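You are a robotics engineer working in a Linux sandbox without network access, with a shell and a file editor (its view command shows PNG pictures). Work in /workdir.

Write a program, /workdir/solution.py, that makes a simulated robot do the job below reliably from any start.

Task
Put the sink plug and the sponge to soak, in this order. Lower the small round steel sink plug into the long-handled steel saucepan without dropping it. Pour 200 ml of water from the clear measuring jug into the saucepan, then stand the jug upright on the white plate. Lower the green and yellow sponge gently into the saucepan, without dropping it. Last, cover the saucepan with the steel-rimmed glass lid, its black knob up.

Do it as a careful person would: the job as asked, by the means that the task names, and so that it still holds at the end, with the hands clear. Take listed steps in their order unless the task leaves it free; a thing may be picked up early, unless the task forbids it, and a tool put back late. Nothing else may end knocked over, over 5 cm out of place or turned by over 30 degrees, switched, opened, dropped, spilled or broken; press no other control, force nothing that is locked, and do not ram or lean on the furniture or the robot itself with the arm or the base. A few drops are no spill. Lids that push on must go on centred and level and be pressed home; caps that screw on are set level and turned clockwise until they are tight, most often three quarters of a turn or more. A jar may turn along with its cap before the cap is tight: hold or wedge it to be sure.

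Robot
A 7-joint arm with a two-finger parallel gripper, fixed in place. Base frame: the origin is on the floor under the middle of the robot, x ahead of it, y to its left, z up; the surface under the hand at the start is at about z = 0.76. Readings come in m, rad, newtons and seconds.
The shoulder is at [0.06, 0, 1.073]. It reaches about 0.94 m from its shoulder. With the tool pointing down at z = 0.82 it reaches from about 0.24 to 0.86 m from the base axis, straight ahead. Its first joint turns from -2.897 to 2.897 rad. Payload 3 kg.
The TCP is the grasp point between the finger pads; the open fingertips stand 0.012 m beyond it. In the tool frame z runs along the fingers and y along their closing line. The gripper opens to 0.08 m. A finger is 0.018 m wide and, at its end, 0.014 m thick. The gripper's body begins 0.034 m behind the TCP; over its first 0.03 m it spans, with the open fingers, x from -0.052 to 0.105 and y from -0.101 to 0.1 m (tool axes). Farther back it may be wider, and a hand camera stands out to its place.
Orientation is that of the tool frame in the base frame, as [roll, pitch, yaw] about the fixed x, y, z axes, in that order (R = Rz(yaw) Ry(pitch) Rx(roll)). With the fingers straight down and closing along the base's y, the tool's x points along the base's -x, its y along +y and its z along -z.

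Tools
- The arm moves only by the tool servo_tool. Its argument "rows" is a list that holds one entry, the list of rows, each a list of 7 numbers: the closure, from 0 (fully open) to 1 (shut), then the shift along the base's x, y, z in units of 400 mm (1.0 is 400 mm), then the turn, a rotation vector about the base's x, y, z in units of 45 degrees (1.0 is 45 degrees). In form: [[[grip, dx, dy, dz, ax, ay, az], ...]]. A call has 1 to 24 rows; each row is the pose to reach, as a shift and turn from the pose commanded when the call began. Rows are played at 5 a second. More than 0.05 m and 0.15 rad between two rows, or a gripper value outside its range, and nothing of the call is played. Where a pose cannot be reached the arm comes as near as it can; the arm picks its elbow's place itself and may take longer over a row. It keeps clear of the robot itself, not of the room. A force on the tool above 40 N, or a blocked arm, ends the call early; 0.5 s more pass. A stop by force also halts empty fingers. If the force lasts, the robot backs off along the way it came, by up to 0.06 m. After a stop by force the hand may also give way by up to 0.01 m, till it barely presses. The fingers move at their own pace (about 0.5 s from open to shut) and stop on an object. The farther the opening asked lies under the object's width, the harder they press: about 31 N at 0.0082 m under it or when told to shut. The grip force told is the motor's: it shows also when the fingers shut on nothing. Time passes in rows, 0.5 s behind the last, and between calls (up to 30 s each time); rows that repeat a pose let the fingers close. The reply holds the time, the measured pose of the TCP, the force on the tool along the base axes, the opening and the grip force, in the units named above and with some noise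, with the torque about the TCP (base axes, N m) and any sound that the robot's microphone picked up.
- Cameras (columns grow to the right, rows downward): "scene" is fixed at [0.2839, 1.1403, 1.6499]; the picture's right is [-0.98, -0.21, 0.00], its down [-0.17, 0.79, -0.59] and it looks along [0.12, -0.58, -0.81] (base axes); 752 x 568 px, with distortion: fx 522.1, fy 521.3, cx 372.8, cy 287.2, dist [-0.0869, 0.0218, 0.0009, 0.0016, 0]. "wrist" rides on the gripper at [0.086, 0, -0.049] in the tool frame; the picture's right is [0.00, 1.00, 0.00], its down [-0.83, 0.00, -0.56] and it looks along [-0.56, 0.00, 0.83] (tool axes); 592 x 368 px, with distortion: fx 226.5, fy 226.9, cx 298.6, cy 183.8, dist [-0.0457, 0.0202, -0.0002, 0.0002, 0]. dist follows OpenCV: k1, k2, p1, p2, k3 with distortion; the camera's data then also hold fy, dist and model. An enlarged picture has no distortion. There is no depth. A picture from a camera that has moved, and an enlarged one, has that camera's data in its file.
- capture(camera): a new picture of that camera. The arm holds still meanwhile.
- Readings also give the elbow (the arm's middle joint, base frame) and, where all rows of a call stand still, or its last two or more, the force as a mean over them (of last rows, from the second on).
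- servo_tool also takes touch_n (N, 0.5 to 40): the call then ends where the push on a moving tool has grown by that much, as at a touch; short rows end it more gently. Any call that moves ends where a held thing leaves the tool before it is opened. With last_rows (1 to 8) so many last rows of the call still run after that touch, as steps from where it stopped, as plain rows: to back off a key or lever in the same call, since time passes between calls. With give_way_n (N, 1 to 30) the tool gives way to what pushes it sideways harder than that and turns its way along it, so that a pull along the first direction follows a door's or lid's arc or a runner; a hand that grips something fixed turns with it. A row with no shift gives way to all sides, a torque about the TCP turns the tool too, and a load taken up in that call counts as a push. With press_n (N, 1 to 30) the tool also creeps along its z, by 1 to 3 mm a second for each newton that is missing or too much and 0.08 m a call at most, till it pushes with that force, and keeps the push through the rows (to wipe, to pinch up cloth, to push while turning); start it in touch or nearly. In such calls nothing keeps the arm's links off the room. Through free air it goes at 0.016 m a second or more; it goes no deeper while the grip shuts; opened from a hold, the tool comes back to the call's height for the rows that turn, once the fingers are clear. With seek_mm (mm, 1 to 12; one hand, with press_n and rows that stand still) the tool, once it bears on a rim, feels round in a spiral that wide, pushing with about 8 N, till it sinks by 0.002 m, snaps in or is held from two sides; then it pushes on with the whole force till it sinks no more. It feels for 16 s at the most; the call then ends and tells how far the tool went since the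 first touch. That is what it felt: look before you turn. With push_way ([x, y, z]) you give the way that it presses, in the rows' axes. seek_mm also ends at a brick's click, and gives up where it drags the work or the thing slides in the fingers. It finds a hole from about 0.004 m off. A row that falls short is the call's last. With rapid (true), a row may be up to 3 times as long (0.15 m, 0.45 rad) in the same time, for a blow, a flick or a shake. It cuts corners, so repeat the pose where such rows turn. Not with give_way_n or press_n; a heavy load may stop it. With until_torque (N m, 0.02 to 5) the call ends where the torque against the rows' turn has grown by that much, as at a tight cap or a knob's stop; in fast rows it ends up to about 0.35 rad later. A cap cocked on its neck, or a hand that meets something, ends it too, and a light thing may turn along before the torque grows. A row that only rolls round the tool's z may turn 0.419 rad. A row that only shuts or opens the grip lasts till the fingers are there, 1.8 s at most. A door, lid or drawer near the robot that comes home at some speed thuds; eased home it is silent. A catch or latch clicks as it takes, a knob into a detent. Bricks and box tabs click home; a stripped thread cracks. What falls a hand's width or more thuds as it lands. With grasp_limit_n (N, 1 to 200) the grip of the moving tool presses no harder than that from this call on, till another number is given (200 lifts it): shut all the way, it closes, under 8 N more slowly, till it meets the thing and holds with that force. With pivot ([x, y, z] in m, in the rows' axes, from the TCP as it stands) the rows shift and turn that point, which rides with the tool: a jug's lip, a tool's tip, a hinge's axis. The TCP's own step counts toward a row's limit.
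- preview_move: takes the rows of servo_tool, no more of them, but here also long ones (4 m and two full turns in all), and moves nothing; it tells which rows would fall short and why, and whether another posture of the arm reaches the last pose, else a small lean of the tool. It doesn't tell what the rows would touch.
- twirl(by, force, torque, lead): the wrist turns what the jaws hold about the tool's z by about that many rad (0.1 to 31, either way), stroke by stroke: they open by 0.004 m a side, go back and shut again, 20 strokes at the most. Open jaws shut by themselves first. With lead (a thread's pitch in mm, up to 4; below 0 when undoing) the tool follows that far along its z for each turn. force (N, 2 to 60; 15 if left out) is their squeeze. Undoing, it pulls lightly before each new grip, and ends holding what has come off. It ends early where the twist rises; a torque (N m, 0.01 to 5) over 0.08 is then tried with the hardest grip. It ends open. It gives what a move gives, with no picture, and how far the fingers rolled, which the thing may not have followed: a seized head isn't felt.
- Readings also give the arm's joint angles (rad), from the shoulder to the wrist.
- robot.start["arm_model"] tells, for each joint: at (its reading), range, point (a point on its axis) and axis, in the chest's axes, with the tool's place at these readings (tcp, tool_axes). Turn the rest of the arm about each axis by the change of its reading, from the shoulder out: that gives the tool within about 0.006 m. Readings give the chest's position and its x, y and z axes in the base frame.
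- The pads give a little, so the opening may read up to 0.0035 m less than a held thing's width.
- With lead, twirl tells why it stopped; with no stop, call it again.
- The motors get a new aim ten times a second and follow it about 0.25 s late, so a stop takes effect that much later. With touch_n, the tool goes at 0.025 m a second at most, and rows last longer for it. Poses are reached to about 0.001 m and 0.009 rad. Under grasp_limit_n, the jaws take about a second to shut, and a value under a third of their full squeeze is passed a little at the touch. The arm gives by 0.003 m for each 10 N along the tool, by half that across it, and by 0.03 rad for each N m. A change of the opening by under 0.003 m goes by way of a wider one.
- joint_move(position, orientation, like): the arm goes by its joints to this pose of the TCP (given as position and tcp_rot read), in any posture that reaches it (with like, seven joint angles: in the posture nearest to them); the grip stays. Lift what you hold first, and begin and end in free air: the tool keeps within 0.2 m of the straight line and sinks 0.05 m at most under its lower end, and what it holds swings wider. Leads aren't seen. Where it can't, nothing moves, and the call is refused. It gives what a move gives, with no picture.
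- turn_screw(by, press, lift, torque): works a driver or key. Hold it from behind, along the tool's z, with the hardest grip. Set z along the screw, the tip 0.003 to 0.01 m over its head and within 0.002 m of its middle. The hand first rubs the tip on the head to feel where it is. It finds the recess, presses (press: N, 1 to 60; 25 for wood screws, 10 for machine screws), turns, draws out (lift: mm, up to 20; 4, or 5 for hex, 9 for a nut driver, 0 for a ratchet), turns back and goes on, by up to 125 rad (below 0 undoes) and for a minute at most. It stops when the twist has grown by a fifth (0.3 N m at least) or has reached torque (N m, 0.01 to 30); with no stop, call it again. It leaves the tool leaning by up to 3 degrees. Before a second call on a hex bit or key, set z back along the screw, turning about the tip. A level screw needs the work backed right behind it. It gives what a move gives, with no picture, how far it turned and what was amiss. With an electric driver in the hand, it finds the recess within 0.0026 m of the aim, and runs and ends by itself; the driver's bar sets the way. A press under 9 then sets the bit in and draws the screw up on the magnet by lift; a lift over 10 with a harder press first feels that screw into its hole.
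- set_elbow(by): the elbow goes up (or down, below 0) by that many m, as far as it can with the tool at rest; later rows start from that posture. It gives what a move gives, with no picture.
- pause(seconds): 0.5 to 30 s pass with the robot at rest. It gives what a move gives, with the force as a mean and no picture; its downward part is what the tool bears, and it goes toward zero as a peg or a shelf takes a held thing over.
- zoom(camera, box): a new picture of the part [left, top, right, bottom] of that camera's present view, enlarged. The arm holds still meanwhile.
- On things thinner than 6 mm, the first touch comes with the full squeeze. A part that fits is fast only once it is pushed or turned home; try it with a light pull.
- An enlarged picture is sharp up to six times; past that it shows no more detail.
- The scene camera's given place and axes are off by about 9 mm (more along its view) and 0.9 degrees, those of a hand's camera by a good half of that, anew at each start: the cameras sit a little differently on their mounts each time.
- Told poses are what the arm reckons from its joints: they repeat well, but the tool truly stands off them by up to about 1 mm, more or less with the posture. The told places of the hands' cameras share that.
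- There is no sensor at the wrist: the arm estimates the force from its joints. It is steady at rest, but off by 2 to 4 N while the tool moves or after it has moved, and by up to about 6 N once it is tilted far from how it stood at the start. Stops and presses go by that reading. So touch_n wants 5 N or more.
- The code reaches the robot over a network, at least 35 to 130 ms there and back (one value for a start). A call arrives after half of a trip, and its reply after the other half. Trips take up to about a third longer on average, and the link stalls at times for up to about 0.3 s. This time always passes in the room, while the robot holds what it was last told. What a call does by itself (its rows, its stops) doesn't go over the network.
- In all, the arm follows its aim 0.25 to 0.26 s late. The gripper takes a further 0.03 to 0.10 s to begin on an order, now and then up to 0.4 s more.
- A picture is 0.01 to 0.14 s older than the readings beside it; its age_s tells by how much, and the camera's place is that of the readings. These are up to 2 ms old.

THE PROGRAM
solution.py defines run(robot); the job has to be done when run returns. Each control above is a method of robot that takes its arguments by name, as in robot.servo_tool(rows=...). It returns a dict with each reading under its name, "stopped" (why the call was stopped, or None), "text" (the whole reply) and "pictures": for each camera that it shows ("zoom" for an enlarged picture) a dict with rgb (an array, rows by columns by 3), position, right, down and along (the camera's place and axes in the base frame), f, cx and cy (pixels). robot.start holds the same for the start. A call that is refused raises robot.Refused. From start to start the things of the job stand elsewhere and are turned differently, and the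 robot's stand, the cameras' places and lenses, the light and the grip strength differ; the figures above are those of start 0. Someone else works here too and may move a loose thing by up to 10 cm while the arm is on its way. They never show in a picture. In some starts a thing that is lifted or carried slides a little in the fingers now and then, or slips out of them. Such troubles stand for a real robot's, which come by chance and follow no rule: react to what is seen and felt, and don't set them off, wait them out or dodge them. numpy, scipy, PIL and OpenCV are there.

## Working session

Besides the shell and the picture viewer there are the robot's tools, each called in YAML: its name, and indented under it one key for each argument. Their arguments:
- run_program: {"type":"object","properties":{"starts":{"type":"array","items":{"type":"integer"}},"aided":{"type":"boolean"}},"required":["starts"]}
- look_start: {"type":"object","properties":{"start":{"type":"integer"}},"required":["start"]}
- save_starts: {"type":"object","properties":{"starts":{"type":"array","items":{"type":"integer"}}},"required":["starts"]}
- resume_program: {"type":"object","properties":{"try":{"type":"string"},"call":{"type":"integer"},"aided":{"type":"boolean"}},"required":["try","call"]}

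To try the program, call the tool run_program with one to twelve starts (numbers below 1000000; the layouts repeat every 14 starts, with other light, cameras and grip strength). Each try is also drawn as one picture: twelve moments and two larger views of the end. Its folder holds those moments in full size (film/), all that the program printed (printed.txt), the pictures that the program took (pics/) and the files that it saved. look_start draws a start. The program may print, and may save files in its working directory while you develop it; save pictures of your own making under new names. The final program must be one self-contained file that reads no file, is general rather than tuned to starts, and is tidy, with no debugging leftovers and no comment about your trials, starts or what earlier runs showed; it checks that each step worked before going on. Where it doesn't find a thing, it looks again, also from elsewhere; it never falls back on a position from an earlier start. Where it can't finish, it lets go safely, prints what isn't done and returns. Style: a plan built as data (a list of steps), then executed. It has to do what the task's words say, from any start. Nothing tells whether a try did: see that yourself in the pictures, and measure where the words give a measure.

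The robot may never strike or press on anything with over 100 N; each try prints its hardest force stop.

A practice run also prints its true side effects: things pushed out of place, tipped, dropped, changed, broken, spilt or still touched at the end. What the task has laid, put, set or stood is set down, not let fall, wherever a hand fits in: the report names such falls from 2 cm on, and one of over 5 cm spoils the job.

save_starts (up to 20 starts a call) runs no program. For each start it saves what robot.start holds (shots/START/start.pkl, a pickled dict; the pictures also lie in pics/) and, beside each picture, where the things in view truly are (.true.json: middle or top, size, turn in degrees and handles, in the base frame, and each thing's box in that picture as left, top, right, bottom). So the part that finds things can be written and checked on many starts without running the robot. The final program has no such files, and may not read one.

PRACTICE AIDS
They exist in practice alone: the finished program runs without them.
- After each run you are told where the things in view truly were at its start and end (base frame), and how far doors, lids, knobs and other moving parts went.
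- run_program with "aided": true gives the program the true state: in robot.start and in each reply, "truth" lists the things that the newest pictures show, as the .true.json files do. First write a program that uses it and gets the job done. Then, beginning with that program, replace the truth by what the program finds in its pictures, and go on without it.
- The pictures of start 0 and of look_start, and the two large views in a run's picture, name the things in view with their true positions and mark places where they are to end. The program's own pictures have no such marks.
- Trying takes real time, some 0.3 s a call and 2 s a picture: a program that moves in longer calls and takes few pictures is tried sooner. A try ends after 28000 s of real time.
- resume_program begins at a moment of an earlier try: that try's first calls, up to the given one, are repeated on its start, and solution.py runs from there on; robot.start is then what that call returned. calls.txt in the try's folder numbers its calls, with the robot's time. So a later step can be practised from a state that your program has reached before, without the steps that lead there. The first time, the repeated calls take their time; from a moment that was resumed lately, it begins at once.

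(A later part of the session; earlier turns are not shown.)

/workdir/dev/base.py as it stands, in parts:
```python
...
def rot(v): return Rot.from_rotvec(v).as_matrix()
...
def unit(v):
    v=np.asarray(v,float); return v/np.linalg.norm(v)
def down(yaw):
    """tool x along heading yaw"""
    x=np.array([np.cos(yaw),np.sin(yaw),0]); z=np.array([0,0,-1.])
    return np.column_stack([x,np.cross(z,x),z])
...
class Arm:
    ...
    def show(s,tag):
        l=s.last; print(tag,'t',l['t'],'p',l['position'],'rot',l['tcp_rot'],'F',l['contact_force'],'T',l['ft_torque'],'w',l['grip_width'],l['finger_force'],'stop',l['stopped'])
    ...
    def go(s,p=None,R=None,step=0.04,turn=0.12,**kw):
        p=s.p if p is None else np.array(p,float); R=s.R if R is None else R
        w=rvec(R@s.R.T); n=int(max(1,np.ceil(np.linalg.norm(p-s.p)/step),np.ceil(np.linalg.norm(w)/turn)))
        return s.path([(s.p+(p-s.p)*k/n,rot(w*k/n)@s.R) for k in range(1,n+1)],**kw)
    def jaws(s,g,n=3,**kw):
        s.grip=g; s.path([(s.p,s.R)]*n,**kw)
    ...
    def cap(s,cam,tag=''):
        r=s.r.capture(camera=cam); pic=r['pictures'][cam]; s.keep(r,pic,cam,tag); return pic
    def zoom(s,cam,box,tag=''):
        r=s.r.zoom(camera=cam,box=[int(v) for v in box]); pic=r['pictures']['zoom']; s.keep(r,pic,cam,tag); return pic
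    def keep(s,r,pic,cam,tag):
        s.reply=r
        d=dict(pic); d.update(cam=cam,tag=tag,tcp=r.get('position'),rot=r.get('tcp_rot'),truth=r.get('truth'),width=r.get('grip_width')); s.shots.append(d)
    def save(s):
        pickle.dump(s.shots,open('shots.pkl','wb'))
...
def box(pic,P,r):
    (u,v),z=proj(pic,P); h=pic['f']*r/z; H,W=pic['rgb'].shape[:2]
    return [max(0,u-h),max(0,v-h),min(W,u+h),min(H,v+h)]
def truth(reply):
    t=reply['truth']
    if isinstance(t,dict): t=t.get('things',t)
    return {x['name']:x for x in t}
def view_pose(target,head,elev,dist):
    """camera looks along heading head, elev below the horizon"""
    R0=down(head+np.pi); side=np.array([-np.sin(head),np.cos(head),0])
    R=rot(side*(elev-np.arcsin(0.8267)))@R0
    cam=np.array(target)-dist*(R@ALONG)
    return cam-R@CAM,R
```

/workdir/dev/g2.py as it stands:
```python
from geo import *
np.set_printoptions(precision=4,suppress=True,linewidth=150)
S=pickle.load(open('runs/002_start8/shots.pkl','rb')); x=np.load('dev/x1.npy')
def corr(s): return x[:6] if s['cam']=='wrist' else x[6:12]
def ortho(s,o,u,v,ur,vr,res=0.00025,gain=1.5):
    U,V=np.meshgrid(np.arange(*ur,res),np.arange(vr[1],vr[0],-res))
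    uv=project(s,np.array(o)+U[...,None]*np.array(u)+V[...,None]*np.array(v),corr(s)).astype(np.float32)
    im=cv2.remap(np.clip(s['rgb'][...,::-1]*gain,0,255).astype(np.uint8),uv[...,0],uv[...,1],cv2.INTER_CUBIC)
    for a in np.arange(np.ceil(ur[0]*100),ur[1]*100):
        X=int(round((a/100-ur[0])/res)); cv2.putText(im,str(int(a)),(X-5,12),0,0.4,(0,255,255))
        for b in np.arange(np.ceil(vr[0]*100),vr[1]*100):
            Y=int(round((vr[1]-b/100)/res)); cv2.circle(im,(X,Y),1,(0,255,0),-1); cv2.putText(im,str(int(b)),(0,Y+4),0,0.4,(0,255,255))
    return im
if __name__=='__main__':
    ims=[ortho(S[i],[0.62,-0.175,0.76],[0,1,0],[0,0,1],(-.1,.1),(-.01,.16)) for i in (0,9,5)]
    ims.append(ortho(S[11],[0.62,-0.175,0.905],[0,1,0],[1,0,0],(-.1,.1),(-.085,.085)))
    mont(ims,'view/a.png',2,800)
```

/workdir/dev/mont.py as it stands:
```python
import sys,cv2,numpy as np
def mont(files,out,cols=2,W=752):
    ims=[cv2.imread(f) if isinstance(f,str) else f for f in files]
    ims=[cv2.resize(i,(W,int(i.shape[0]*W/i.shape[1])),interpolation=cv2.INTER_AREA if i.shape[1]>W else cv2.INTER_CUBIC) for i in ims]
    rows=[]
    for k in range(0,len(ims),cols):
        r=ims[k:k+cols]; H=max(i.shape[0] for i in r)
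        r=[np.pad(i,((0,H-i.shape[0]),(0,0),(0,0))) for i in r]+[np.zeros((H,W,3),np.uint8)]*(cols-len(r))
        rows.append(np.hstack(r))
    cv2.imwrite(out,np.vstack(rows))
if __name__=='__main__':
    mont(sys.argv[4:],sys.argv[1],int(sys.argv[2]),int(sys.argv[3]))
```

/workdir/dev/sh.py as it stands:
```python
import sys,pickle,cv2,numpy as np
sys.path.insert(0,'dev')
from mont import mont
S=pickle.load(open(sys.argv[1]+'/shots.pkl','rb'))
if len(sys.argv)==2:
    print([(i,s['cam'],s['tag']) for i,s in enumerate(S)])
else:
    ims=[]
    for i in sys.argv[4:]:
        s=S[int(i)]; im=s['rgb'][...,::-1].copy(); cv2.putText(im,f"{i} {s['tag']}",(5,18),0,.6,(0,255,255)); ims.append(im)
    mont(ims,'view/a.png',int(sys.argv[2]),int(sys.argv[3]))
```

View /workdir/view/a.png

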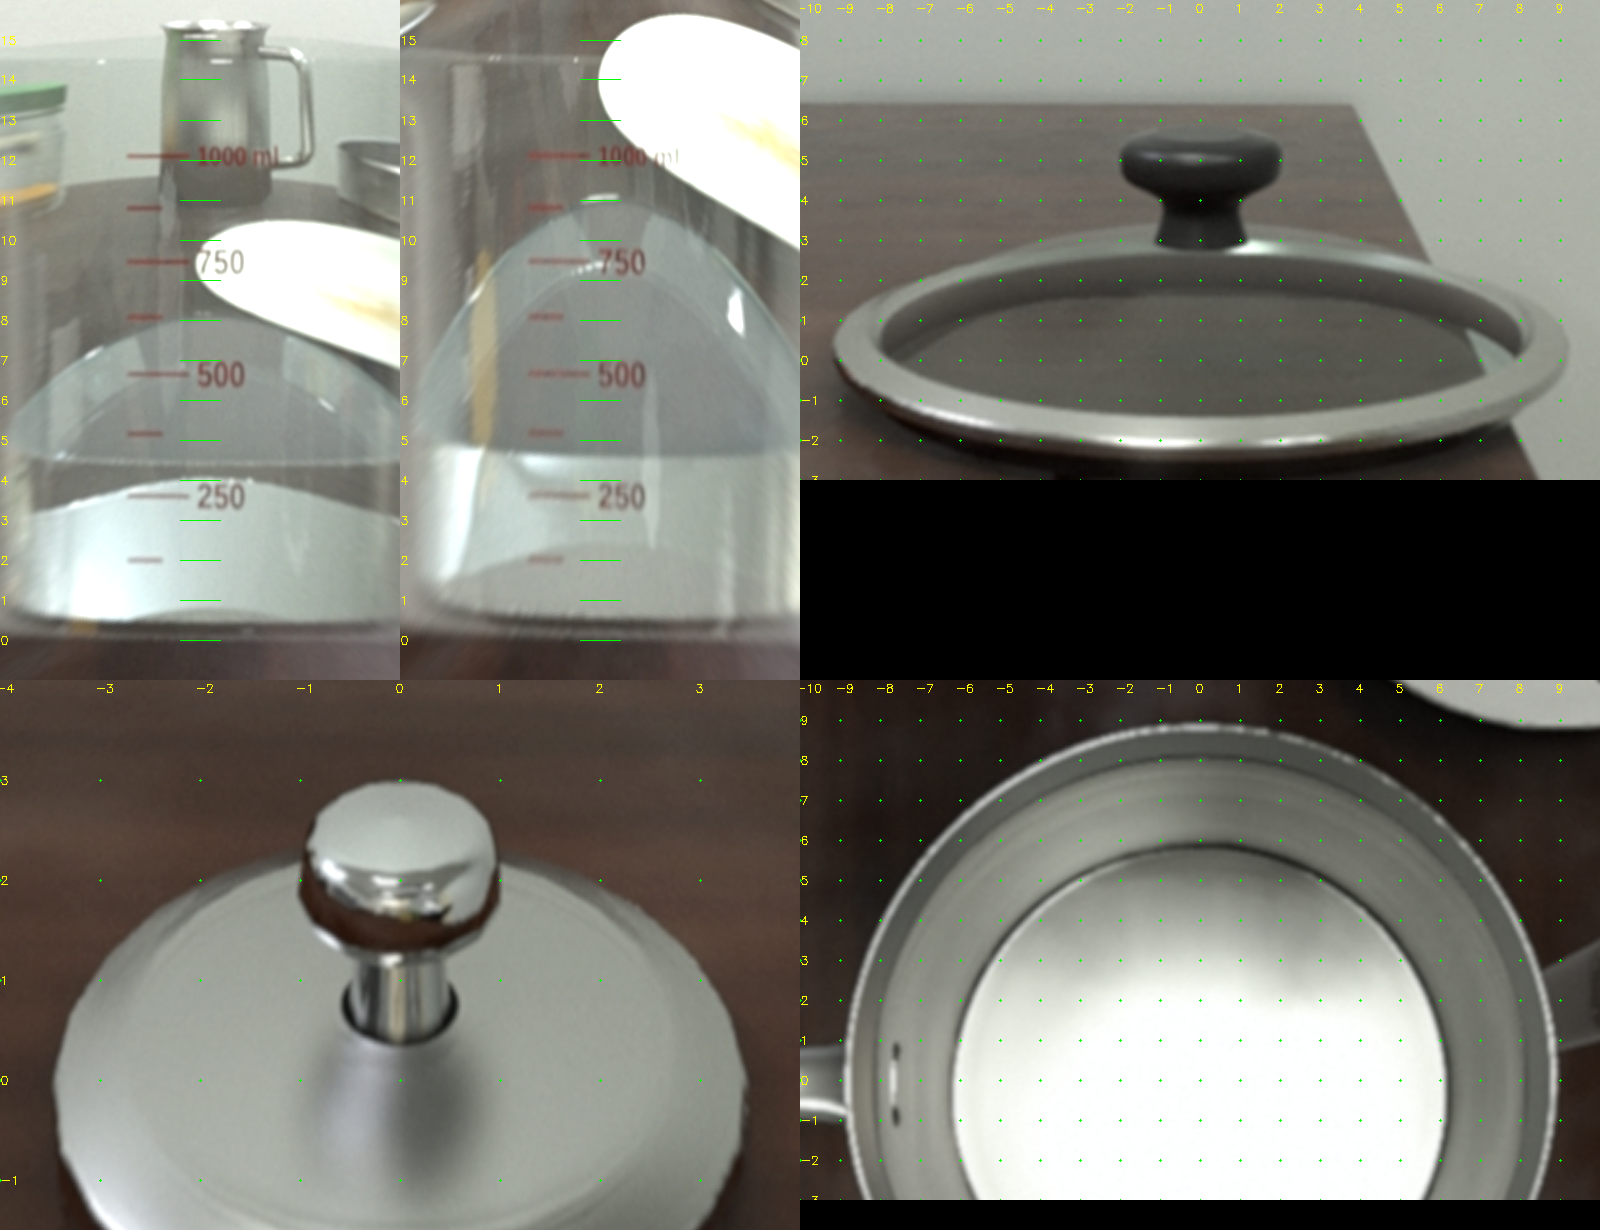

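```bash
cd /workdir; python3 dev/sh.py runs/003_start8 3 560 11 14 17 4 12 18 21 23 30 31 32
```

```text
(no output)
```

View /workdir/view/a.png

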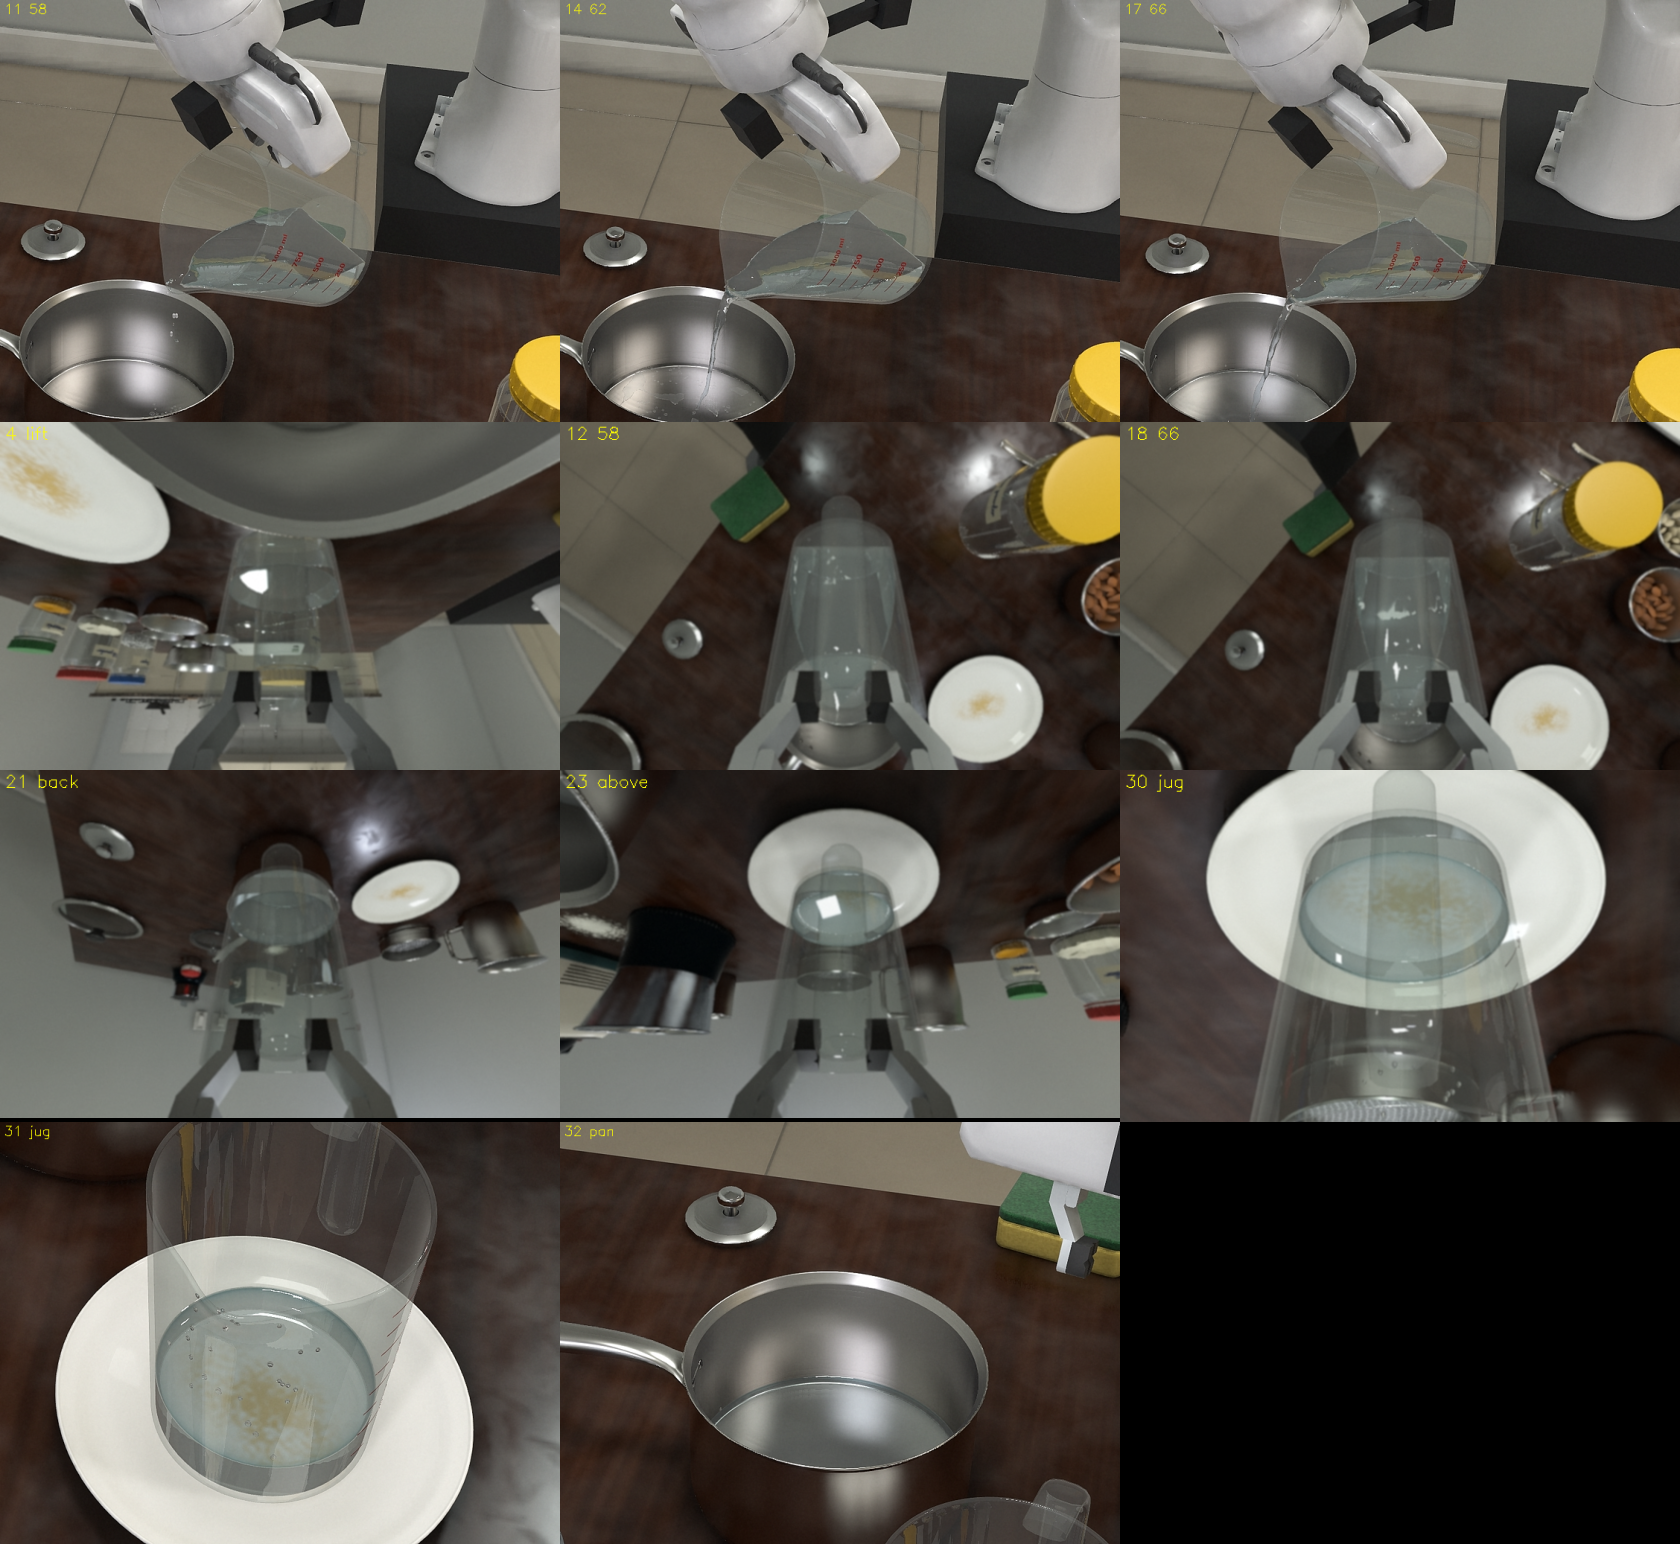

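```bash
cd /workdir; cat > dev/g4.py <<'EOF'
from g2 import *
from scipy.spatial.transform import Rotation as Rot
s=S[16]; R=Rot.from_euler('xyz',s['rot']).as_matrix(); p=np.array(s['tcp']); print(R.T@unit(s['position']-p))
a=ortho(s,p+R@[-0.012,0,0],R[:,1],-R[:,2],(-.14,.14),(-.03,.15),.0003,1)
s=S[20]; R=Rot.from_euler('xyz',s['rot']).as_matrix(); p=np.array(s['tcp']); v=R.T@unit(s['position']-p); print(v)
b=ortho(s,p+R@[0,np.sign(v[1])*0.097,0],R[:,0],-R[:,2],(-.06,.06),(-.03,.15),.0003,1)
c=ortho(s,p+R@[0,np.sign(v[1])*0.016,0],R[:,0],-R[:,2],(-.07,.13),(-.03,.15),.0003,1)
cv2.imwrite('view/a.png',np.hstack([a,b,c]))
EOF
python3 dev/g4.py
```

```text
Traceback (most recent call last):
  File "/workdir/dev/g4.py", line 3, in <module>
    s=S[16]; R=Rot.from_euler('xyz',s['rot']).as_matrix(); p=np.array(s['tcp']); print(R.T@unit(s['position']-p))
               ~~~~~~~~~~~~~~^^^^^^^^^^^^^^^^
  File "scipy/spatial/transform/_rotation.pyx", line 1428, in scipy.spatial.transform._rotation.Rotation.from_euler
  File "scipy/spatial/transform/_rotation.pyx", line 541, in scipy.spatial.transform._rotation._format_angles
ValueError: Expected `angles` to be at most 2-dimensional with width equal to number of axes specified, got () for shape
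```

View /workdir/view/a.png

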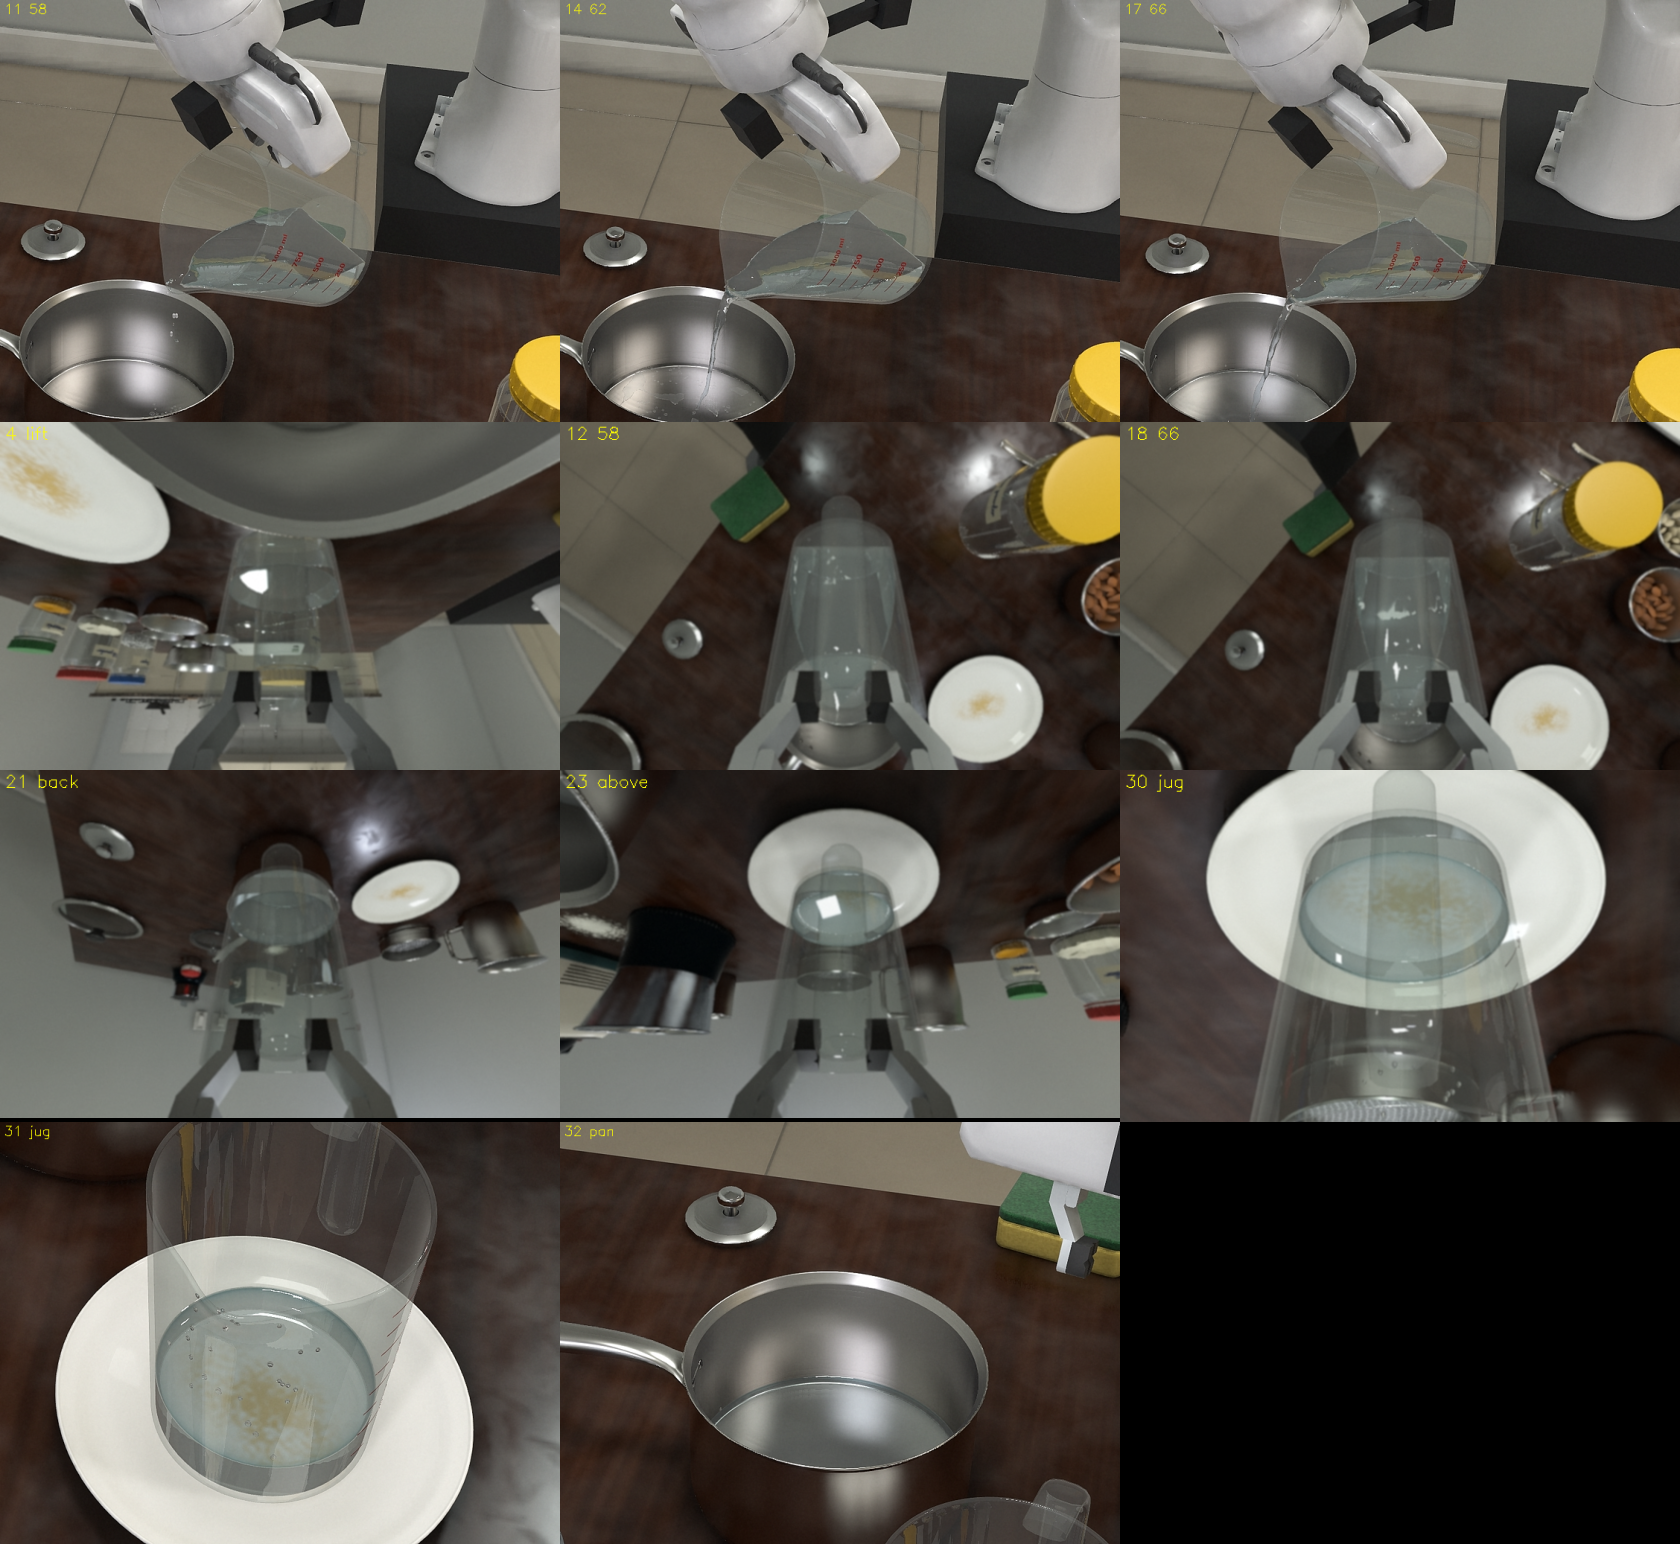

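```bash
cd /workdir; rm -f view/a.png; sed -i "s/tcp=r.get('position'),rot=r.get('tcp_rot')/tcp=s.last['position'],rot=s.last['tcp_rot'],q=s.last['joint angles']/; s/width=r.get('grip_width')/width=s.last['grip_width']/" dev/base.py; cat > dev/g4.py <<'EOF'
from g2 import *
from base import down
from scipy.spatial.transform import Rotation as Rot
s=S[16]; R=Rot.from_euler('xyz',[-3.14, 0.454, -3.138]).as_matrix(); p=np.array([0.4383, -0.3499, 0.9524]); print(R.T@unit(s['position']-p))
a=ortho(s,p+R@[-0.016,0,0],R[:,1],-R[:,2],(-.12,.12),(-.03,.13),.0003,1)
s=S[20]; R=down(np.pi/2); p=np.array([0.3483, -0.3962, 1.028]); v=R.T@unit(s['position']-p); print(v)
b=ortho(s,p+R@[0,np.sign(v[1])*0.097,0],R[:,0],-R[:,2],(-.04,.04),(-.03,.13),.0003,1)
c=ortho(s,p+R@[0,np.sign(v[1])*0.016,0],R[:,0],-R[:,2],(-.06,.12),(-.03,.13),.0003,1)
cv2.imwrite('view/a.png',np.hstack([a,b,c]))
EOF
python3 dev/g4.py
```

```text
[-0.991   0.1128 -0.0724]
[ 0.1526  0.9003 -0.4076]
```

View /workdir/view/a.png

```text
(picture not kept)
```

```bash
cd /workdir; cat > dev/e3.py <<'EOF'
def Rz(a): return rot([0,0,a])
def Ry(a): return rot([0,a,0])
def Rx(a): return rot([a,0,0])
D=np.radians
def survey(a,robot,T):
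    s=T['saucepan']; pan=np.array(s['centre'])-Rz(np.radians(s['yaw']))@[0.083,0,0]; pan[2]=0.8525
    j=T['measuring jug']; jR=Rz(np.radians(j['yaw'])); jp=np.array(j['centre'])-jR@[0.0153,0,0]; jp[2]=0.76
    for c in ('scene','wrist'): a.keep(robot.start,robot.start['pictures'][c],c,'start')
    mid=(pan+jp)/2; b=np.arctan2(mid[1],mid[0]-0.06)
    a.grip=1.0
    p,R=view_pose(mid,b,D(65),0.47); a.go(p,R,step=0.045,turn=0.14); a.show('A'); w=a.cap('wrist','A'); a.zoom('wrist',box(w,mid,0.26),'Az')
    a.grip=0.0
    p,R=view_pose(mid,b-D(80),D(85),0.45); a.go(p,R,step=0.045,turn=0.14); a.show('B'); w=a.cap('wrist','B'); a.zoom('wrist',box(w,mid,0.26),'Bz'); a.zoom('wrist',box(w,jp+[0,0,.1],0.13),'Bjug')
    return pan,jp,jR,b
def run(robot):
    a=Arm(robot)
    T=truth(robot.start)
    sc=robot.start['pictures']['scene']
    def tell(tag,name,zoom=False):
        if zoom: a.zoom('scene',box(sc,a.p,0.14),tag)
        a.cap('wrist',tag)
        t=truth(a.reply)
        a.show(tag); print('     ',{k:v for k,v in (t.get(name) or {}).items() if k not in('box','size')},(t.get('saucepan') or {}).get('centre'))
    try:
        pan,jp,jR,b=survey(a,robot,T)
        if abs(robot.start['position'][0]-0.2947)>0.001: return
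        P=np.array(T['plug']['centre']); R=down(b+np.pi)
        a.grip=0.5
        a.go([P[0],P[1],0.95],R); tell('hover','plug'); P=np.array(truth(a.reply)['plug']['centre'])
        a.go([P[0],P[1],0.83]); tell('near','plug'); a.go([P[0],P[1],0.787],step=0.01); tell('at','plug')
        a.jaws(1,3); a.show('shut'); a.go(a.p+[0,0,0.15]); tell('lift','plug')
        R2=R@Rx(D(-16))@Ry(D(3)); side=R[:,1]
        a.go(pan+side*0.038+[0,0,0.07],R2); tell('over','plug')
        a.go(pan+side*0.032+[0,0,0.0],step=0.015); a.go(pan+side*0.038+[0,0,-0.005]); a.show('in')
        a.go(a.p-[0,0,0.06],step=0.0025,touch_n=5); tell('down','plug',True)
        a.jaws(0.62,3); tell('open','plug'); a.go(a.p+[0,0,0.13],step=0.02); tell('out','plug')
        # jug lift
        gR=Ry(np.radians(30))@down(0); gp=np.array([0.076,0,0.134]); a.grip=0.45
        Rb=a.R
        a.go(a.p+[0,0,0.08]); a.go(jp+jR@gp+[0,0,.1],jR@gR); a.go(jp+jR@gp,step=.02); a.jaws(1); a.go(a.p+[0,0,.02],step=0.004); tell('juglift','measuring jug')
        for lim in (24,18,13):
            a.jaws(1,8,grasp_limit_n=lim); tell('lim%d'%lim,'measuring jug')
            if truth(a.reply)['measuring jug']['tilt']>4: break
        a.go(a.p-[0,0,.02],step=0.004); a.jaws(0.45,grasp_limit_n=200); a.go(a.p+[0,0,.12])
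        # sponge
        c=np.array(T['sponge']['corners'])[:,:2]; P=np.array(T['sponge']['centre']); e=c[1]-c[0]; yaw=np.arctan2(e[1],e[0]); a.grip=0
        a.go([P[0],P[1],1.0],down(yaw)); a.go([P[0],P[1],0.86]); tell('near','sponge'); a.go([P[0],P[1],0.793],step=0.01); tell('at','sponge')
        a.jaws(1-0.058/0.08,4); a.show('58'); a.jaws(1-0.052/0.08,4); tell('52','sponge'); a.go(a.p+[0,0,0.14],step=0.02); tell('lift','sponge',True)
        R2=R@Rx(D(11))@Ry(D(3))
        a.go(pan-side*0.030+[0,0,0.07],R2); tell('over','sponge')
        a.go(pan-side*0.030+[0,0,0.0],step=0.015); a.show('in')
        a.go(a.p-[0,0,0.06],step=0.0025,touch_n=5); tell('down','sponge',True)
        a.jaws(1-0.066/0.08,4); tell('open','sponge'); a.go(a.p+[0,0,0.13],step=0.015); tell('out','sponge')
        # lid
        P=np.array(T['saucepan lid']['centre']); bl=np.arctan2(P[1],P[0]-.06); R=down(bl+np.pi)@Ry(D(-15)); a.grip=0
        a.go([P[0],P[1],0.95],R); tell('hover','saucepan lid'); a.go([P[0],P[1],0.86]); tell('near','saucepan lid'); a.go([P[0],P[1],0.810],step=0.01); a.jaws(1); a.show('shut')
        a.go(a.p+[0,0,0.15],step=0.02); tell('lift','saucepan lid'); a.go(pan+[0,0,0.1],down(b+np.pi)@Ry(D(-15))); tell('over','saucepan lid')
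        a.go(pan+[0,0,0.06]); a.go(a.p-[0,0,0.04],step=0.002,touch_n=8); tell('down','saucepan lid'); a.jaws(0); a.go(a.p+[0,0,0.12]); tell('end','saucepan lid',True)
    finally:
        a.save()
EOF
cat dev/base.py dev/e3.py > solution.py; python3 -c "
exec(open('solution.py').read())
R=down(np.pi)@Rx(D(-16))@Ry(D(3)); print(R@[0,0,1],down(np.pi)[:,1],R@[.095,0,-.051],R@[0,-.1,-.04]); print(down(np.pi)@Ry(D(-15))@[0,0,1])"
```

```text
[-0.05233596  0.2752596  -0.95994432] [1.2246468e-16 1.0000000e+00 0.0000000e+00] [-0.09220067 -0.01540869  0.05373647] [ 0.00209344 -0.10713655  0.01083404]
[ 2.58819045e-01 -3.16961915e-17 -9.65925826e-01]
```

run_program:
  starts: [0]
  aided: true

```text
start 0: the program ran to its end; ended at 90 s after 80 calls; force stops 2, the hardest at 40 N; side effects: saucepan lid was dropped, not set down; picture: runs/004_start0/film.png
truly, at the start (base frame, m): plug middle [0.554, 0.335, 0.773], turned -164.0 degrees; saucepan middle [0.483, 0.6, 0.809], turned 0.0 degrees; measuring jug middle [0.171, 0.427, 0.832], turned 133.0 degrees; side plate middle [0.25, 0.84, 0.77], turned 0.0 degrees; sponge middle [0.443, 0.371, 0.776]; saucepan lid middle [0.753, 0.366, 0.789], turned -99.0 degrees; storage jar lid middle [0.055, 0.615, 0.894], turned 12.0 degrees; storage jar middle [0.055, 0.615, 0.829], turned 12.0 degrees
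truly, at the end (base frame, m): plug middle [0.359, 0.617, 0.778], turned -163.0 degrees; saucepan middle [0.483, 0.6, 0.809], turned 0.0 degrees; measuring jug middle [0.173, 0.431, 0.832], turned 123.0 degrees; side plate middle [0.25, 0.84, 0.77], turned 0.0 degrees; sponge middle [0.407, 0.413, 0.776]; saucepan lid middle [0.58, 0.482, 0.789], turned -88.0 degrees; big grinder jar lid middle [0.746, 0.621, 0.78], turned 20.0 degrees; big grinder jar middle [0.577, 0.85, 0.833], turned 0.0 degrees; dial middle [0.925, 0.62, 0.808], turned to 0.0 degrees (shut 0.0, open 355.0); mixer speed dial middle [0.856, 0.762, 0.832], turned to 0.0 degrees (shut 0.0, open 120.0); kitchen timer middle [0.925, 0.62, 0.777], turned -10.0 degrees
truly, parts that move: kitchen scale tare button slides from 0 (shut) to 2 (open) mm: -0 at the start, -0 to -0 on the way, -0 at the end; dial turns from 0 (shut) to 355 (open) degrees: 0 at the start, 0 to 0 on the way, 0 at the end; mixer speed dial turns from 0 (shut) to 120 (open) degrees: 0 at the start, 0 to 0 on the way, 0 at the end; mixer pulse button slides from 0 (shut) to 4 (open) mm: -0 at the start, -0 to -0 on the way, -0 at the end
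.1 stop None
      {'name': 'sponge', 'centre': [0.444, 0.452, 0.776], 'corners': [[0.458, 0.504, 0.789], [0.39, 0.446, 0.789], [0.43, 0.4, 0.789], [0.497, 0.459, 0.789]], 'top_z': 0.792} [0.483, 0.6, 0.809]
out t 70.9 p [0.4378, 0.4558, 0.9546] rot [-3.065, -0.002, -2.518] F [-0.1, 0.8, -0.5] T [-0.09, -0.16, -0.09] w 0.0656 0.1 stop None
      {'name': 'sponge', 'centre': [0.444, 0.452, 0.776], 'corners': [[0.458, 0.504, 0.789], [0.39, 0.446, 0.789], [0.43, 0.4, 0.789], [0.497, 0.459, 0.789]], 'top_z': 0.792} [0.483, 0.6, 0.809]
hover t 73.3 p [0.753, 0.3657, 0.9493] rot [3.133, 0.26, -2.655] F [1.5, 0.3, -0.7] T [0.18, 0.03, -0.17] w 0.0796 0.1 stop None
      {'name': 'saucepan lid', 'centre': [0.753, 0.366, 0.789], 'yaw': -99.0, 'tilt': 0, 'foot_top_z': [0.76, 0.818], 'handles': [[0.753, 0.366, 0.812]]} [0.483, 0.6, 0.809]
near t 74.5 p [0.7534, 0.3658, 0.8602] rot [3.136, 0.263, -2.655] F [1.2, -0.1, 0.7] T [0.25, 0.07, -0.14] w 0.0796 0.1 stop None
      {'name': 'saucepan lid', 'centre': [0.753, 0.366, 0.789], 'yaw': -99.0, 'tilt': 0, 'foot_top_z': [0.76, 0.818], 'handles': [[0.753, 0.366, 0.812]]} [0.483, 0.6, 0.809]
shut t 77.7 p [0.7526, 0.3657, 0.8102] rot [3.136, 0.264, -2.655] F [0.0, 0.2, 0.5] T [0.08, -0.06, -0.19] w 0.0401 31.0 stop None
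lift t 79.8 p [0.7527, 0.3662, 0.9592] rot [3.135, 0.262, -2.655] F [1.7, -0.1, -3.2] T [0.12, 0.07, -0.15] w 0.0401 31.2 stop None
      {'name': 'saucepan lid', 'centre': [0.753, 0.367, 0.938], 'yaw': -99.0, 'tilt': 0, 'foot_top_z': [0.909, 0.968], 'handles': [[0.753, 0.367, 0.962]]} [0.483, 0.6, 0.809]
over t 81.7 p [0.5759, 0.4815, 0.9561] rot [-3.142, 0.263, -2.332] F [0.6, -1.6, -2.8] T [0.26, -0.05, -0.08] w 0.0401 30.7 stop None
      {'name': 'saucepan lid', 'centre': [0.576, 0.482, 0.935], 'yaw': -80.0, 'tilt': 0, 'foot_top_z': [0.905, 0.965], 'handles': [[0.576, 0.482, 0.958]]} [0.483, 0.6, 0.809]
down t 87.3 p [0.5764, 0.4816, 0.8756] rot [-3.14, 0.263, -2.332] F [1.2, -0.5, -3.0] T [0.09, 0.07, -0.02] w 0.0401 30.8 stop None
      {'name': 'saucepan lid', 'centre': [0.577, 0.482, 0.854], 'yaw': -81.0, 'tilt': 0, 'foot_top_z': [0.824, 0.885], 'handles': [[0.577, 0.482, 0.878]]} [0.483, 0.6, 0.809]
end t 89.9 p [0.5763, 0.4812, 0.9962] rot [3.135, 0.267, -2.334] F [0.9, -0.6, -0.3] T [0.14, 0.09, -0.16] w 0.0801 0.0 stop None
      {'name': 'saucepan lid', 'centre': [0.58, 0.482, 0.789], 'yaw': -88.0, 'tilt': 0, 'foot_top_z': [0.76, 0.818], 'handles': [[0.58, 0.482, 0.812]]} [0.483, 0.6, 0.809]
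```

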